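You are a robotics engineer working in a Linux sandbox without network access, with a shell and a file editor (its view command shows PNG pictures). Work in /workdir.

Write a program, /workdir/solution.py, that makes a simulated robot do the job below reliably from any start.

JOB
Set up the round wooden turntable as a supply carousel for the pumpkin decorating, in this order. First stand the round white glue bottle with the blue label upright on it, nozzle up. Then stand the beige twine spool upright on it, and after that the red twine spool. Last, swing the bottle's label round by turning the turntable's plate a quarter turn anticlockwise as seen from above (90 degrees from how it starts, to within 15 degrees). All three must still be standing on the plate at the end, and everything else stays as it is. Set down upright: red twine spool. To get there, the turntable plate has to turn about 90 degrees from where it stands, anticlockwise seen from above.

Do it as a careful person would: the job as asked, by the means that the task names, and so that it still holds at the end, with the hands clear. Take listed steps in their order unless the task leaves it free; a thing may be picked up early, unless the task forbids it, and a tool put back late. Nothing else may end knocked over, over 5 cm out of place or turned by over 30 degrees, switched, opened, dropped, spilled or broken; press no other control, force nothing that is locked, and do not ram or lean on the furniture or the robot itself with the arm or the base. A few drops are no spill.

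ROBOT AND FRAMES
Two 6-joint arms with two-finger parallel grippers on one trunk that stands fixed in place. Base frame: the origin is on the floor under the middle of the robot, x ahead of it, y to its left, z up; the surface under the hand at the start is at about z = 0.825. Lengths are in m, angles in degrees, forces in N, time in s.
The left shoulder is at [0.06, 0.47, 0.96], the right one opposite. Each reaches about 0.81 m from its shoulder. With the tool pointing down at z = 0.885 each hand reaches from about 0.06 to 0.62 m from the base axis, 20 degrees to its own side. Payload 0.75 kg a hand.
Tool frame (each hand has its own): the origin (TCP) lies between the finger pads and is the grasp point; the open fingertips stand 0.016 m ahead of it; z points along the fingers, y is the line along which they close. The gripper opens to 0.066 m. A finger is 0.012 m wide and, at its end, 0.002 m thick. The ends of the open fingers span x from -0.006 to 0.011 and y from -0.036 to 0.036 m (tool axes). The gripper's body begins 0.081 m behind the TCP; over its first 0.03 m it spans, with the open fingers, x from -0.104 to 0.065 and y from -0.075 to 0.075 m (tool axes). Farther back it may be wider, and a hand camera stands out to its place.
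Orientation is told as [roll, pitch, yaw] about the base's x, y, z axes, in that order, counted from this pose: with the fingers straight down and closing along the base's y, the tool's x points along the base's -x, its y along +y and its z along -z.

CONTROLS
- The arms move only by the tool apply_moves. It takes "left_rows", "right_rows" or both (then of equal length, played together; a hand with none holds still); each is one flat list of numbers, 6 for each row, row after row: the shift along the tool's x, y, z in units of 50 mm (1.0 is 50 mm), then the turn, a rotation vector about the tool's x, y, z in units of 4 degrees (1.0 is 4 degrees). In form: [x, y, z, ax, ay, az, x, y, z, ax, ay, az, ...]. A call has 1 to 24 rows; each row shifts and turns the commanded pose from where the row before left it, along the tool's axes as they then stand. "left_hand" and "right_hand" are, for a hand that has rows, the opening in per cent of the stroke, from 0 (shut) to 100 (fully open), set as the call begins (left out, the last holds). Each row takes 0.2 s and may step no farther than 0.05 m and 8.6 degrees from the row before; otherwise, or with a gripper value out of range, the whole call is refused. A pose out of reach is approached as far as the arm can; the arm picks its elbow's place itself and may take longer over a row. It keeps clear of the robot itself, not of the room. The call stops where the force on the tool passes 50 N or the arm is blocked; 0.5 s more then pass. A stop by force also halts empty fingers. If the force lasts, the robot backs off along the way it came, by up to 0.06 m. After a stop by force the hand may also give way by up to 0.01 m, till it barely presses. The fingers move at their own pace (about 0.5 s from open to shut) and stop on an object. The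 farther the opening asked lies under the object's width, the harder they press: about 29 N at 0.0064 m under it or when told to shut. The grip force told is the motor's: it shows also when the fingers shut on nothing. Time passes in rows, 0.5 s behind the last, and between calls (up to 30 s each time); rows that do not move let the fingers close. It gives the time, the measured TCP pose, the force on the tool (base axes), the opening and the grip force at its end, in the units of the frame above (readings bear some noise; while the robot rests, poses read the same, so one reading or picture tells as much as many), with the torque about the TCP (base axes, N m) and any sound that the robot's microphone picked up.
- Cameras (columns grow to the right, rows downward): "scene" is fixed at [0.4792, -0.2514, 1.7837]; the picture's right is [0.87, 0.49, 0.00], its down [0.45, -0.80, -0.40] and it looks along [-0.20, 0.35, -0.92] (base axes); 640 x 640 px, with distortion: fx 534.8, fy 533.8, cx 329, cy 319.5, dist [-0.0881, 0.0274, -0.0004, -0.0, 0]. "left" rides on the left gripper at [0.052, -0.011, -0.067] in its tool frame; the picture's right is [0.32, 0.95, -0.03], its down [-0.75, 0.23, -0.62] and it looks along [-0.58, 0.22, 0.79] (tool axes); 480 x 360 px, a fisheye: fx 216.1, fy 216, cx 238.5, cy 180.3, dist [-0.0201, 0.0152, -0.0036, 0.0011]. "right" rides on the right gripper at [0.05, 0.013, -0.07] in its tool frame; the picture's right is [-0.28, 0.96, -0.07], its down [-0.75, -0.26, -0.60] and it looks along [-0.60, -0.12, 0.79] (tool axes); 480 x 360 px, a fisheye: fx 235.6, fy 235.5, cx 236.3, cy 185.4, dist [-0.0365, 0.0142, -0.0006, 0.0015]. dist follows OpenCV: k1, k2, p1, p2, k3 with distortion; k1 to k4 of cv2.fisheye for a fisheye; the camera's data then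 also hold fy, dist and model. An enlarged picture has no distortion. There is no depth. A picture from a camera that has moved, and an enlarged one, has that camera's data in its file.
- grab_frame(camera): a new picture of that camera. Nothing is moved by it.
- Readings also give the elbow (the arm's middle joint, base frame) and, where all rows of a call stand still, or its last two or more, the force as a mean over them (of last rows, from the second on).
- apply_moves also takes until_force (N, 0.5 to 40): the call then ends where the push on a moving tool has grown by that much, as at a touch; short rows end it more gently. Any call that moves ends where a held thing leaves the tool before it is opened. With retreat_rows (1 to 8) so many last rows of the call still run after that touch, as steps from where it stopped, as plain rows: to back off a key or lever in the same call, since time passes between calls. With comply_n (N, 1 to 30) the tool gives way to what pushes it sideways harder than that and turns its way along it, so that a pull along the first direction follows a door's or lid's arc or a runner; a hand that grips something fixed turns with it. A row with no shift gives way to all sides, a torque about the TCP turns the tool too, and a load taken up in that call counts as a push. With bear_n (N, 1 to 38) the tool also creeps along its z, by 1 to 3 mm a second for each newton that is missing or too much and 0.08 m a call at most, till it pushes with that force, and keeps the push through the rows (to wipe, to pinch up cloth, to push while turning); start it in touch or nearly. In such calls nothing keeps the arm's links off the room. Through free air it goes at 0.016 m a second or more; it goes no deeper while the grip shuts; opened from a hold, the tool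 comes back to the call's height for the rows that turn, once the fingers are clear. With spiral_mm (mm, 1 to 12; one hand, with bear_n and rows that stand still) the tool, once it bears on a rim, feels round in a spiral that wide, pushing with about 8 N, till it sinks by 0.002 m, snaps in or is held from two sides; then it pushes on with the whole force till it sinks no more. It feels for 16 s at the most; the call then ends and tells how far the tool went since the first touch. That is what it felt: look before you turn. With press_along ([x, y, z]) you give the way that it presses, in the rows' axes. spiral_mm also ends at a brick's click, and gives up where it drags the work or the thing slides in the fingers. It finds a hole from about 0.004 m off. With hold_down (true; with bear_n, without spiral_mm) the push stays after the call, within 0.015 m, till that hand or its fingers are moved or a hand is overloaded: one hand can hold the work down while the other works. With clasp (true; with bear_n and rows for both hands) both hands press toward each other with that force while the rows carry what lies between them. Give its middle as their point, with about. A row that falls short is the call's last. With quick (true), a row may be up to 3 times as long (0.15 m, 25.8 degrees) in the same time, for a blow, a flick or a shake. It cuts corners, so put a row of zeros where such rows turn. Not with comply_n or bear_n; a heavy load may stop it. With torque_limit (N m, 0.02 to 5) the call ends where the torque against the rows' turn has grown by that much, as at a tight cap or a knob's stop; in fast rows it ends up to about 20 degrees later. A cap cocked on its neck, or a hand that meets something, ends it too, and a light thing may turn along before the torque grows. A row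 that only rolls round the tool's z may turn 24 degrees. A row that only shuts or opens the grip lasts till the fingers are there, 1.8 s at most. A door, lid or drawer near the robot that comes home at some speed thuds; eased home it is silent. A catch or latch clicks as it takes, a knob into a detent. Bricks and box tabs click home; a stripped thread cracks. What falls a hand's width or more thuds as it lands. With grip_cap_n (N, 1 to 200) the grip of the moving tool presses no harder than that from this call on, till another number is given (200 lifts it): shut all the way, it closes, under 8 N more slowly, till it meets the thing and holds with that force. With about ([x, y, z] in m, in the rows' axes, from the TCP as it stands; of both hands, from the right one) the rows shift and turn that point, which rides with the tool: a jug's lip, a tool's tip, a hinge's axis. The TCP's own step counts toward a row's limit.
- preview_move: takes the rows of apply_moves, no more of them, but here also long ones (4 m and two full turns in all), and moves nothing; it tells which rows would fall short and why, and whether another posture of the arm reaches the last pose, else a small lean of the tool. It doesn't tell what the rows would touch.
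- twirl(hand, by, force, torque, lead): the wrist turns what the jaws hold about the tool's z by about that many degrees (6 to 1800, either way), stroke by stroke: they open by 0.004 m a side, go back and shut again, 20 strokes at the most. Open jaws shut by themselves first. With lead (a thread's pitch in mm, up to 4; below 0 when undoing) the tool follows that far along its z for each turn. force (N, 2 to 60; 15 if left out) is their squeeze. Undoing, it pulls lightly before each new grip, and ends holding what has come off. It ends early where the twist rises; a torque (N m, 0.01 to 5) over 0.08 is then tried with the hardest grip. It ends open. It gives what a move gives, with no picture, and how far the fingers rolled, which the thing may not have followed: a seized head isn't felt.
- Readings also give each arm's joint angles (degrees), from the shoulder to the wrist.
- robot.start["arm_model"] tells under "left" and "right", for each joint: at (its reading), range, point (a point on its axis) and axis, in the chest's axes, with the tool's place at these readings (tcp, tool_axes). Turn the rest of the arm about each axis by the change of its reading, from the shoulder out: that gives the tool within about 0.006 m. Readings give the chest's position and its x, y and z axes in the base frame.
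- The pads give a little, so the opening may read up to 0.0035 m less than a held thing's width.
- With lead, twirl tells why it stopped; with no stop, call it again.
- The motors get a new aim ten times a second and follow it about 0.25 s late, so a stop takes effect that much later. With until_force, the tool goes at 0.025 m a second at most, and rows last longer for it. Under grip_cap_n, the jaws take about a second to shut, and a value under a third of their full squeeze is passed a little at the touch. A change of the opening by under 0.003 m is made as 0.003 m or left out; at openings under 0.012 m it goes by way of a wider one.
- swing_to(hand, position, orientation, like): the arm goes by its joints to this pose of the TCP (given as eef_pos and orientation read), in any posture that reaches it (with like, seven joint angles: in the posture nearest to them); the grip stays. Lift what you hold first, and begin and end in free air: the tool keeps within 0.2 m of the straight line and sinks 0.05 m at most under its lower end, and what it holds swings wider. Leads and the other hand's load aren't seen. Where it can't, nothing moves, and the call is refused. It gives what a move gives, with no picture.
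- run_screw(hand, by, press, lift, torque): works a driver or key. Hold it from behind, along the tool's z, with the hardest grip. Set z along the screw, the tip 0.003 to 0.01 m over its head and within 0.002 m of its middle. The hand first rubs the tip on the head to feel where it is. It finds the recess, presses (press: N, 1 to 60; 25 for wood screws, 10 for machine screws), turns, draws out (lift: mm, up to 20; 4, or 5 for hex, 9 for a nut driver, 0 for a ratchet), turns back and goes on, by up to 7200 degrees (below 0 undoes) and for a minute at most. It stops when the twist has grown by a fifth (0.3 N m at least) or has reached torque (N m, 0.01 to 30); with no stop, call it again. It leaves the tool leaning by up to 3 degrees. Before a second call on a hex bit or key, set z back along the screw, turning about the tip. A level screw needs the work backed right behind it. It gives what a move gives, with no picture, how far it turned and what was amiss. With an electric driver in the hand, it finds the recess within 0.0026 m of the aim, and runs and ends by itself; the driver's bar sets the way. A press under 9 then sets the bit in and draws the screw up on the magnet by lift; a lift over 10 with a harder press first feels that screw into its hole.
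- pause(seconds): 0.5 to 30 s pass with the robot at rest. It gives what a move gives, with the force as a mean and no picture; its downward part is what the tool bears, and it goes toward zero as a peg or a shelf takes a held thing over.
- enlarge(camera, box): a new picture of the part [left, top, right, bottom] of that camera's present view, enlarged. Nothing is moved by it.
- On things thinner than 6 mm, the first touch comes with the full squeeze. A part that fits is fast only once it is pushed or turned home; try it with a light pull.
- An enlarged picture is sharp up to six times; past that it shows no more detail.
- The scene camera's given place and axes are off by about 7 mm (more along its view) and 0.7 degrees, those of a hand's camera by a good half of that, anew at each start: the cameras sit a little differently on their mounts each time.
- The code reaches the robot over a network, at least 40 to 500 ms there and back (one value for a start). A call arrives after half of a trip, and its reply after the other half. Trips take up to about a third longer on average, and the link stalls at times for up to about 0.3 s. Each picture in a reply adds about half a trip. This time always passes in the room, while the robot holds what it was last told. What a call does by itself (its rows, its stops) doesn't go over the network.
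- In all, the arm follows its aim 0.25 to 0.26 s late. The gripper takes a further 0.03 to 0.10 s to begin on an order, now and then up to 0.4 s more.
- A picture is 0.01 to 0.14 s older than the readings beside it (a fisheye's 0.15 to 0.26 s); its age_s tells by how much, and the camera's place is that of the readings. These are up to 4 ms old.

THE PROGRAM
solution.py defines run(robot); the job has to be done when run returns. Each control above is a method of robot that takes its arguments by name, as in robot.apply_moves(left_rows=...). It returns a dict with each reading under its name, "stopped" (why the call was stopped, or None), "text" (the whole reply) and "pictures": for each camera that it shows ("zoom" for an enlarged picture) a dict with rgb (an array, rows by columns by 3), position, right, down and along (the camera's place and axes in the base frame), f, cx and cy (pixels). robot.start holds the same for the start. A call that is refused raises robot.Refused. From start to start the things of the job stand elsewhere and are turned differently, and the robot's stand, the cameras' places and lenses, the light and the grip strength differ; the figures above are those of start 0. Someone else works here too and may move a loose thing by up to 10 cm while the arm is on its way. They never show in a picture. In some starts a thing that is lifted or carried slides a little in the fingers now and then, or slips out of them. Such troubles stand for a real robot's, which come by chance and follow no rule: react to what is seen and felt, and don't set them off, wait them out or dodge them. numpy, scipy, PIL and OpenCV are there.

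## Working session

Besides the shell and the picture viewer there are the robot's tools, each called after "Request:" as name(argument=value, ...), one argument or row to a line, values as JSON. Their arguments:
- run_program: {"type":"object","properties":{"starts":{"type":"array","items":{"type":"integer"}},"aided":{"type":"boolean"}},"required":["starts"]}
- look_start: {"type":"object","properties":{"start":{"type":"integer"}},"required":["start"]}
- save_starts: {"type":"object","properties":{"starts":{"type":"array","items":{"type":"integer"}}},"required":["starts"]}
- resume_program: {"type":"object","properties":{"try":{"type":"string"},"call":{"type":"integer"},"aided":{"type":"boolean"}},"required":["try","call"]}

Start 0 reads:
clock: 0.0
left_eef_pos: [0.3535, 0.2242, 1.0439]
left_orientation: [0.4, 0.4, -0.1]
left_ft_force: [0.3, -0.3, 0.0]
left_wrist_torque: [0.02, 0.02, 0.01]
left_gripper_width: 0.066
left_gripper_force: 0.0
left_joint angles: [40.0, 4.9, 0.0, 87.0, 0.0, 88.7, 39.8]
left_elbow: [0.1249, 0.415, 1.2542]
right_eef_pos: [0.2804, -0.0746, 1.1001]
right_orientation: [-0.6, 0.4, 0.1]
right_ft_force: [0.6, 1.3, 0.4]
right_wrist_torque: [-0.02, -0.02, -0.02]
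right_gripper_width: 0.066
right_gripper_force: 0.0
right_joint angles: [60.8, 21.9, 0.0, 51.8, 0.1, 107.0, 60.7]
right_elbow: [0.1408, -0.3241, 1.2158]
chest position: [-0.0001, -0.0001, 0.96]
chest axes: [[1.0, -0.0004, 0.0], [0.0004, 1.0, 0.0], [0.0, 0.0, 1.0]]
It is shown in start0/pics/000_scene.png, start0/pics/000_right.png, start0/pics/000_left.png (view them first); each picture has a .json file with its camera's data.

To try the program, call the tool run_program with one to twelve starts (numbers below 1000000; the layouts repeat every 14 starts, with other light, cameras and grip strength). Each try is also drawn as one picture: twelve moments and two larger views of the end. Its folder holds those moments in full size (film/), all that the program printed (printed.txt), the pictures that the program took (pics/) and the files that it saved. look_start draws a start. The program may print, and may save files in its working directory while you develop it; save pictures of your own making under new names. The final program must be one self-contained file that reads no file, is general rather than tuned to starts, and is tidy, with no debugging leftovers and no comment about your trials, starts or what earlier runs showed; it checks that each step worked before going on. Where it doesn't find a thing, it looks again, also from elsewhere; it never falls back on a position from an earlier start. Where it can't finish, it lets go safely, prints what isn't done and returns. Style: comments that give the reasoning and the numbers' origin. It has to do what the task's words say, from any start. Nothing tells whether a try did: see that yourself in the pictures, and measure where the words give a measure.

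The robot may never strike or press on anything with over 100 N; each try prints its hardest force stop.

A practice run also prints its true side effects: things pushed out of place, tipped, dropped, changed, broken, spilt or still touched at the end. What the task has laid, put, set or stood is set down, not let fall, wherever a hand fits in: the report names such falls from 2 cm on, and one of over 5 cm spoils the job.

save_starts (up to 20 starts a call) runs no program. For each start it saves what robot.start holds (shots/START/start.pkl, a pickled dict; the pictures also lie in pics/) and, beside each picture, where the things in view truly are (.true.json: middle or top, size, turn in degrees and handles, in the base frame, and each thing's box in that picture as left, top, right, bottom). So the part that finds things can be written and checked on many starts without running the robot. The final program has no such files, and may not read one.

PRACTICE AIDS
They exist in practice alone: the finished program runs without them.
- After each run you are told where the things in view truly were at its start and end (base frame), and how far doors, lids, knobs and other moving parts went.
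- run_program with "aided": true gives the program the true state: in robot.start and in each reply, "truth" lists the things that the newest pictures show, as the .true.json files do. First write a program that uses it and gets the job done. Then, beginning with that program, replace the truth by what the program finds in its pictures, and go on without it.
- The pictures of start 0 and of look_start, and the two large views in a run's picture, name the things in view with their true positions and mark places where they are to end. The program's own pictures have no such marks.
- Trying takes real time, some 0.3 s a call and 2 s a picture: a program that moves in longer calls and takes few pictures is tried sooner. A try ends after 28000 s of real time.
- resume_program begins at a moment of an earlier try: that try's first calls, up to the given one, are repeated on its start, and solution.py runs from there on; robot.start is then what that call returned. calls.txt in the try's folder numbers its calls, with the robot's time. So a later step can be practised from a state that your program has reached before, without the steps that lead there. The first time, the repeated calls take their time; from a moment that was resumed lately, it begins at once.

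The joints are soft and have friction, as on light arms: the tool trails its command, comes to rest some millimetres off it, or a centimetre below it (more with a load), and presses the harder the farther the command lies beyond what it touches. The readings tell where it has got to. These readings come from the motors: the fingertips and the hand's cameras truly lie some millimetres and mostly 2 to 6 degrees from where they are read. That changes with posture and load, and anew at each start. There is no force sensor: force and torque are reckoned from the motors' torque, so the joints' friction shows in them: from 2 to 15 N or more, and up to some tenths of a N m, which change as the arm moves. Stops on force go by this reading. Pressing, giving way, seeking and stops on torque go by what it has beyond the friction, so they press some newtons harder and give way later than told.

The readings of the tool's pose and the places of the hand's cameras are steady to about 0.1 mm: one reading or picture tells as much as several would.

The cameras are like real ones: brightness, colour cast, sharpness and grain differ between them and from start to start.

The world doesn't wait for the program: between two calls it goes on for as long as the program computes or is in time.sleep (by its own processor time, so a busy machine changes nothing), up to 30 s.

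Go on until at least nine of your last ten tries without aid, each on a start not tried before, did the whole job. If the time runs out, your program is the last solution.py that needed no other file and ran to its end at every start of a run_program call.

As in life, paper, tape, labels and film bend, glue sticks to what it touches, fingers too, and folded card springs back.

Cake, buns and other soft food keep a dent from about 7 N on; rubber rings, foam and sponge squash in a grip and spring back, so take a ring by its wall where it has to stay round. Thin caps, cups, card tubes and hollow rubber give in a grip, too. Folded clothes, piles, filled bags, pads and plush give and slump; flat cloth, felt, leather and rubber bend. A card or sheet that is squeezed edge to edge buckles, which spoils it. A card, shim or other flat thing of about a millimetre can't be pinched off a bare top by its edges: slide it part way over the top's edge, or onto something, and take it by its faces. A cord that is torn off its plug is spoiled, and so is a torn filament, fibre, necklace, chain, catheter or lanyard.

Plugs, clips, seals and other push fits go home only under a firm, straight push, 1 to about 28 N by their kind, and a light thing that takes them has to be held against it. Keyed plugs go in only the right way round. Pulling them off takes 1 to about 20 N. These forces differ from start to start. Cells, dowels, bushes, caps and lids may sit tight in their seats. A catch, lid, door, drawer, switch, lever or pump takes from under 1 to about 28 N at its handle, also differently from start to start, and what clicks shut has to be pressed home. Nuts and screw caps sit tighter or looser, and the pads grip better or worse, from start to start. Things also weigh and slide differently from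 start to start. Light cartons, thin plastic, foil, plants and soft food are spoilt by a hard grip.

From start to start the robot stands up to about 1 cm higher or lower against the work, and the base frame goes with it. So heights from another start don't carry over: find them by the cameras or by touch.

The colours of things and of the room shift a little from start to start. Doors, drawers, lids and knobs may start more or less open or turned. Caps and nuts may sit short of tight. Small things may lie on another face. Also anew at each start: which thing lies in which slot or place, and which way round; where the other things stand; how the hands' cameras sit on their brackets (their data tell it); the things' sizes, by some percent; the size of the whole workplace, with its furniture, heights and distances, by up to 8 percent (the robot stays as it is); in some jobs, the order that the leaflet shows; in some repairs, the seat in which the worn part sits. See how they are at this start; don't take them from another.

```bash
cd /workdir && ls -laR . | head -50 && cat start0/pics/*.json; nproc; free -g; python3 -c "import cv2, scipy, numpy; print(cv2.__version__, scipy.__version__, numpy.__version__)"
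```

```text
.:
total 16
drwxr-xr-x  4 agent agent 4096 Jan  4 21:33 .
drwxr-xr-x 22 root  root  4096 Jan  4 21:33 ..
drwxr-xr-x  2 agent agent 4096 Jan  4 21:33 pics
drwxr-xr-x  3 agent agent 4096 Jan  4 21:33 start0

./pics:
total 8
drwxr-xr-x 2 agent agent 4096 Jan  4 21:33 .
drwxr-xr-x 4 agent agent 4096 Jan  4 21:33 ..

./start0:
total 12
drwxr-xr-x 3 agent agent 4096 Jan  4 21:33 .
drwxr-xr-x 4 agent agent 4096 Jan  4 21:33 ..
drwxr-xr-x 2 agent agent 4096 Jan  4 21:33 pics

./start0/pics:
total 1116
drwxr-xr-x 2 agent agent   4096 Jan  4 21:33 .
drwxr-xr-x 3 agent agent   4096 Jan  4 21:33 ..
-rw-r--r-- 1 agent agent    274 Jan  1  1970 000_left.json
-rw-r--r-- 1 agent agent 272088 Jan  1  1970 000_left.png
-rw-r--r-- 1 agent agent    277 Jan  1  1970 000_right.json
-rw-r--r-- 1 agent agent 275243 Jan  1  1970 000_right.png
-rw-r--r-- 1 agent agent    274 Jan  1  1970 000_scene.json
-rw-r--r-- 1 agent agent 567798 Jan  1  1970 000_scene.png
{"position": [0.3017, 0.2133, 1.1109], "right": [-0.314, 0.9486, 0.0387], "down": [0.7579, 0.2259, 0.6121], "along": [0.5719, 0.2215, -0.7899], "f": 216.1, "cx": 238.5, "cy": 180.3, "fy": 216.0, "dist": [-0.0201, 0.0152, -0.0036, 0.0011], "model": "fisheye", "age_s": 0.172}{"position": [0.2306, -0.0609, 1.1698], "right": [0.2818, 0.9579, 0.0543], "down": [0.7561, -0.2566, 0.6021], "along": [0.5908, -0.1285, -0.7965], "f": 235.6, "cx": 236.3, "cy": 185.4, "fy": 235.5, "dist": [-0.0365, 0.0142, -0.0006, 0.0015], "model": "fisheye", "age_s": 0.211}{"position": [0.4792, -0.2514, 1.7837], "right": [0.8737, 0.4865, 0.0], "down": [0.4454, -0.7999, -0.4022], "along": [-0.1957, 0.3514, -0.9155], "f": 534.8, "cx": 329.0, "cy": 319.5, "fy": 533.8, "dist": [-0.0881, 0.0274, -0.0004, -0.0, 0], "model": "radial", "age_s": 0.07}2
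               total        used        free      shared  buff/cache   available
Mem:               3           0           3           0           0           3
Swap:              0           0           0
4.12.0 1.16.1 2.3.5
```

View /workdir/start0/pics/000_scene.png

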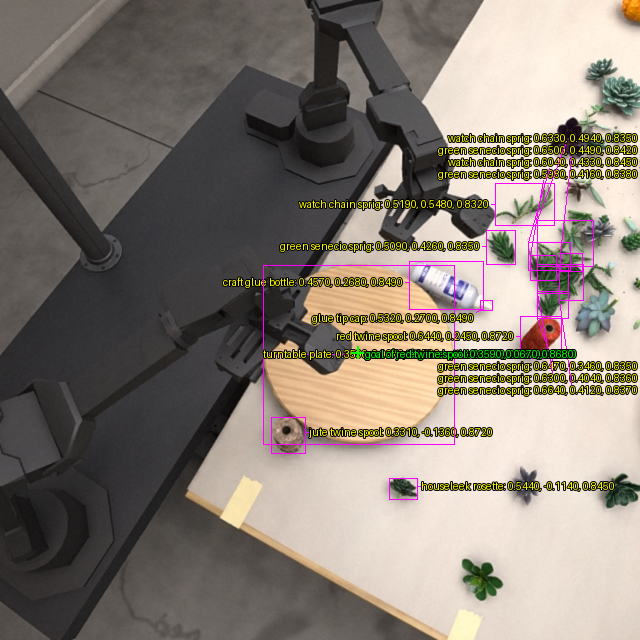

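View /workdir/start0/pics/000_right.png

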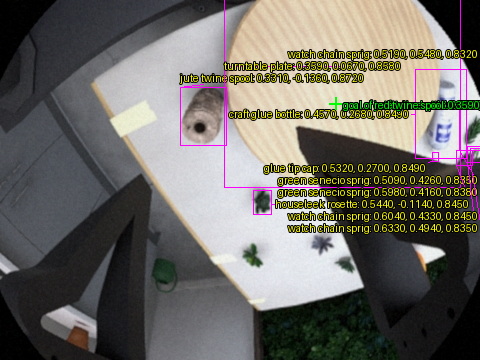

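View /workdir/start0/pics/000_left.png

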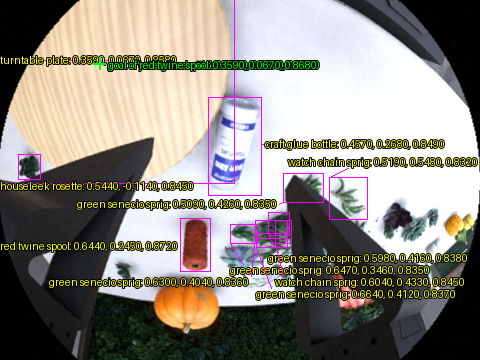

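Request:
save_starts(
  starts=[0,1,2,3,4,5,6,7,8,9,10,11,12,13,14,15,16,17,18,19],
)

```text
shots/0: start.pkl, pics/000_scene.true.json, pics/000_right.true.json, pics/000_left.true.json
shots/1: start.pkl, pics/000_scene.true.json, pics/000_right.true.json, pics/000_left.true.json
shots/2: start.pkl, pics/000_scene.true.json, pics/000_right.true.json, pics/000_left.true.json
shots/3: start.pkl, pics/000_scene.true.json, pics/000_right.true.json, pics/000_left.true.json
shots/4: start.pkl, pics/000_scene.true.json, pics/000_right.true.json, pics/000_left.true.json
shots/5: start.pkl, pics/000_scene.true.json, pics/000_right.true.json, pics/000_left.true.json
shots/6: start.pkl, pics/000_scene.true.json, pics/000_right.true.json, pics/000_left.true.json
shots/7: start.pkl, pics/000_scene.true.json, pics/000_right.true.json, pics/000_left.true.json
shots/8: start.pkl, pics/000_scene.true.json, pics/000_right.true.json, pics/000_left.true.json
shots/9: start.pkl, pics/000_scene.true.json, pics/000_right.true.json, pics/000_left.true.json
shots/10: start.pkl, pics/000_scene.true.json, pics/000_right.true.json, pics/000_left.true.json
shots/11: start.pkl, pics/000_scene.true.json, pics/000_right.true.json, pics/000_left.true.json
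shots/12: start.pkl, pics/000_scene.true.json, pics/000_right.true.json, pics/000_left.true.json
shots/13: start.pkl, pics/000_scene.true.json, pics/000_right.true.json, pics/000_left.true.json
shots/14: start.pkl, pics/000_scene.true.json, pics/000_right.true.json, pics/000_left.true.json
shots/15: start.pkl, pics/000_scene.true.json, pics/000_right.true.json, pics/000_left.true.json
shots/16: start.pkl, pics/000_scene.true.json, pics/000_right.true.json, pics/000_left.true.json
shots/17: start.pkl, pics/000_scene.true.json, pics/000_right.true.json, pics/000_left.true.json
shots/18: start.pkl, pics/000_scene.true.json, pics/000_right.true.json, pics/000_left.true.json
shots/19: start.pkl, pics/000_scene.true.json, pics/000_right.true.json, pics/000_left.true.json
```

```bash
cd /workdir && ls shots/0/pics; cat shots/0/pics/000_scene.true.json; echo; python3 -c "
import pickle, numpy as np
s=pickle.load(open('shots/0/start.pkl','rb'))
for k,v in s.items():
    if k=='pictures':
        for c,p in v.items():
            print(c,{a:(b if a!='rgb' else b.shape) for a,b in p.items()})
    else: print(repr(k),':',v)
"
```

```text
000_left.json
000_left.png
000_left.true.json
000_right.json
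000_right.png
000_right.true.json
000_scene.json
000_scene.png
000_scene.true.json
{"time_s": 0.0, "things": [{"name": "craft glue bottle", "centre": [0.457, 0.268, 0.849], "size": [0.048, 0.048, 0.16], "yaw": -89.0, "tilt": 90, "foot_top_z": [0.825, 0.873], "box": [409, 261, 483, 309]}, {"name": "turntable", "top": [0.359, 0.067, 0.868], "size": [0.239, 0.239], "yaw": 19.0}, {"name": "jute twine spool", "centre": [0.331, -0.136, 0.872], "size": [0.045, 0.043, 0.094], "yaw": -45.0, "tilt": 0, "foot_top_z": [0.825, 0.92], "box": [271, 417, 305, 453]}, {"name": "red twine spool", "centre": [0.644, 0.245, 0.872], "size": [0.045, 0.043, 0.094], "yaw": 83.0, "tilt": 0, "foot_top_z": [0.825, 0.92], "box": [520, 316, 561, 358]}, {"name": "turntable plate", "centre": [0.359, 0.067, 0.858], "moves": "turns", "axis": [0.0, 0.0, 1.0], "pivot": [0.359, 0.067, 0.848], "now": 0.0, "shut_open": [0.0, 360.0], "box": [263, 265, 454, 444]}, {"name": "glue tip cap", "centre": [0.532, 0.27, 0.849], "size": [0.013, 0.011, 0.021], "yaw": -89.0, "tilt": 90, "foot_top_z": [0.844, 0.855], "box": [480, 300, 492, 310]}, {"name": "green senecio sprig", "centre": [0.509, 0.426, 0.835], "size": [0.071, 0.07, 0.02], "yaw": -85.0, "tilt": 0, "foot_top_z": [0.825, 0.845], "box": [486, 230, 515, 264]}, {"name": "houseleek rosette", "centre": [0.544, -0.114, 0.845], "size": [0.037, 0.052, 0.039], "yaw": -95.0, "tilt": 0, "foot_top_z": [0.825, 0.864], "box": [389, 478, 417, 499]}, {"name": "green senecio sprig", "centre": [0.598, 0.416, 0.838], "size": [0.061, 0.045, 0.026], "yaw": -89.0, "tilt": 0, "foot_top_z": [0.825, 0.851], "box": [530, 255, 556, 280]}, {"name": "green senecio sprig", "centre": [0.647, 0.346, 0.835], "size": [0.058, 0.064, 0.02], "yaw": -74.0, "tilt": 0, "foot_top_z": [0.825, 0.846],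 "box": [537, 291, 568, 318]}, {"name": "watch chain sprig", "centre": [0.604, 0.433, 0.845], "size": [0.077, 0.086, 0.023], "yaw": -88.0, "tilt": 3, "foot_top_z": [0.83, 0.86], "box": [528, 242, 570, 270]}, {"name": "green senecio sprig", "centre": [0.63, 0.404, 0.836], "size": [0.083, 0.053, 0.022], "yaw": -89.0, "tilt": 0, "foot_top_z": [0.825, 0.847], "box": [537, 264, 568, 293]}, {"name": "green senecio sprig", "centre": [0.664, 0.412, 0.837], "size": [0.083, 0.051, 0.025], "yaw": -89.0, "tilt": 0, "foot_top_z": [0.825, 0.85], "box": [559, 264, 583, 300]}, {"name": "green senecio sprig", "centre": [0.65, 0.449, 0.842], "size": [0.056, 0.036, 0.018], "yaw": -89.0, "tilt": 1, "foot_top_z": [0.832, 0.851], "box": [560, 253, 582, 271]}, {"name": "watch chain sprig", "centre": [0.519, 0.548, 0.832], "size": [0.162, 0.054, 0.014], "yaw": -120.0, "tilt": 1, "foot_top_z": [0.825, 0.839], "box": [495, 183, 554, 225]}, {"name": "watch chain sprig", "centre": [0.633, 0.494, 0.835], "size": [0.114, 0.116, 0.02], "yaw": -88.0, "tilt": 1, "foot_top_z": [0.824, 0.847], "box": [537, 220, 593, 266]}]}
'stopped' : None
'text' : clock: 0.0
left_eef_pos: [0.3535, 0.2242, 1.0439]
left_orientation: [0.4, 0.4, -0.1]
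left_ft_force: [0.3, -0.3, 0.0]
left_wrist_torque: [0.02, 0.02, 0.01]
left_gripper_width: 0.066
left_gripper_force: 0.0
left_joint angles: [40.0, 4.9, 0.0, 87.0, 0.0, 88.7, 39.8]
left_elbow: [0.1249, 0.415, 1.2542]
right_eef_pos: [0.2804, -0.0746, 1.1001]
right_orientation: [-0.6, 0.4, 0.1]
right_ft_force: [0.6, 1.3, 0.4]
right_wrist_torque: [-0.02, -0.02, -0.02]
right_gripper_width: 0.066
right_gripper_force: 0.0
right_joint angles: [60.8, 21.9, 0.0, 51.8, 0.1, 107.0, 60.7]
right_elbow: [0.1408, -0.3241, 1.2158]
chest position: [-0.0001, -0.0001, 0.96]
chest axes: [[1.0, -0.0004, 0.0], [0.0004, 1.0, 0.0], [0.0, 0.0, 1.0]]
'clock' : 0.0
'left_eef_pos' : [0.3535, 0.2242, 1.0439]
'left_orientation' : [0.4, 0.4, -0.1]
'left_ft_force' : [0.3, -0.3, 0.0]
'left_wrist_torque' : [0.02, 0.02, 0.01]
'left_gripper_width' : 0.066
'left_gripper_force' : 0.0
'left_joint angles' : [40.0, 4.9, 0.0, 87.0, 0.0, 88.7, 39.8]
'left_elbow' : [0.1249, 0.415, 1.2542]
'right_eef_pos' : [0.2804, -0.0746, 1.1001]
'right_orientation' : [-0.6, 0.4, 0.1]
'right_ft_force' : [0.6, 1.3, 0.4]
'right_wrist_torque' : [-0.02, -0.02, -0.02]
'right_gripper_width' : 0.066
'right_gripper_force' : 0.0
'right_joint angles' : [60.8, 21.9, 0.0, 51.8, 0.1, 107.0, 60.7]
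'right_elbow' : [0.1408, -0.3241, 1.2158]
'chest position' : [-0.0001, -0.0001, 0.96]
'chest axes' : [[1.0, -0.0004, 0.0], [0.0004, 1.0, 0.0], [0.0, 0.0, 1.0]]
scene {'position': array([ 0.4792, -0.2514,  1.7837]), 'right': array([0.8737, 0.4865, 0.    ]), 'down': array([ 0.4454, -0.7999, -0.4022]), 'along': array([-0.1957,  0.3514, -0.9155]), 'f': 534.8, 'cx': 329.0, 'cy': 319.5, 'fy': 533.8, 'dist': array([-0.0881,  0.0274, -0.0004, -0.    ,  0.    ]), 'model': 'radial', 'age_s': 0.07, 'rgb': (640, 640, 3)}
right {'position': array([ 0.2306, -0.0609,  1.1698]), 'right': array([0.2818, 0.9579, 0.0543]), 'down': array([ 0.7561, -0.2566,  0.6021]), 'along': array([ 0.5908, -0.1285, -0.7965]), 'f': 235.6, 'cx': 236.3, 'cy': 185.4, 'fy': 235.5, 'dist': array([-0.0365,  0.0142, -0.0006,  0.0015]), 'model': 'fisheye', 'age_s': 0.211, 'rgb': (360, 480, 3)}
left {'position': array([0.3017, 0.2133, 1.1109]), 'right': array([-0.314 ,  0.9486,  0.0387]), 'down': array([0.7579, 0.2259, 0.6121]), 'along': array([ 0.5719,  0.2215, -0.7899]), 'f': 216.1, 'cx': 238.5, 'cy': 180.3, 'fy': 216.0, 'dist': array([-0.0201,  0.0152, -0.0036,  0.0011]), 'model': 'fisheye', 'age_s': 0.172, 'rgb': (360, 480, 3)}
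'arm_model' : {'left': {'at': [39.98, 4.9, 0.0, 87.02, -0.05, 88.72, 39.83], 'range': [[-175.0, 175.0], [-104.0, 70.0], [0.0, 0.0], [2.0, 178.0], [-175.0, 175.0], [-105.0, 126.0], [-175.0, 175.0]], 'point': [[0.06, 0.47, -0.048], [0.06, 0.47, 0.0], [0.06, 0.47, 0.0], [0.1251, 0.4154, 0.2938], [0.2783, 0.287, 0.2871], [0.3549, 0.2228, 0.2838], [0.354, 0.2236, 0.179]], 'axis': [[0.0, 0.0, -1.0], [0.6425, 0.7663, 0.0], [0.0, 0.0, 0.0], [0.6425, 0.7663, 0.0], [-0.7659, 0.6421, 0.0335], [0.6425, 0.7663, 0.0009], [0.008, -0.0078, 0.9999]], 'slides': [False, False, False, False, False, False, False], 'tcp': [0.3533, 0.2244, 0.084], 'tool_axes': [[-1.0, 0.0018, 0.0073], [0.0018, 1.0, 0.0078], [-0.0072, 0.0078, -0.9999]]}, 'right': {'at': [60.82, 21.94, 0.0, 51.84, 0.13, 106.97, 60.72], 'range': [[-175.0, 175.0], [-104.0, 70.0], [0.0, 0.0], [2.0, 178.0], [-175.0, 175.0], [-105.0, 126.0], [-175.0, 175.0]], 'point': [[0.06, -0.47, -0.0481], [0.06, -0.47, 0.0], [0.06, -0.47, 0.0], [0.1416, -0.3239, 0.256], [0.2352, -0.1563, 0.3119], [0.282, -0.0724, 0.3399], [0.2811, -0.0735, 0.2351]], 'axis': [[0.0, 0.0, 1.0], [-0.8731, 0.4875, 0.0], [0.0, 0.0, 0.0], [-0.8731, 0.4875, 0.0], [0.4681, 0.8383, 0.2794], [-0.8734, 0.487, 0.0022], [-0.0083, -0.0103, -0.9999]], 'slides': [False, False, False, False, False, False, False], 'tcp': [0.2804, -0.0745, 0.1401], 'tool_axes': [[-1.0, -0.0016, 0.0075], [-0.0016, 0.9999, -0.0103], [-0.0075, -0.0103, -0.9999]]}}
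```

```bash
cd /workdir && mkdir -p v && python3 -c "
import cv2, numpy as np
for k,rng in enumerate([range(0,6),range(6,12),range(12,18)]):
    ims=[]
    for i in rng:
        im=cv2.imread(f'shots/{i}/pics/000_scene.png'); cv2.putText(im,str(i),(10,30),0,1,(0,255,255),2); ims.append(im)
    cv2.imwrite(f'v/m{k}.png',np.vstack([np.hstack(ims[:3]),np.hstack(ims[3:])]))
"
```

```text
(no output)
```

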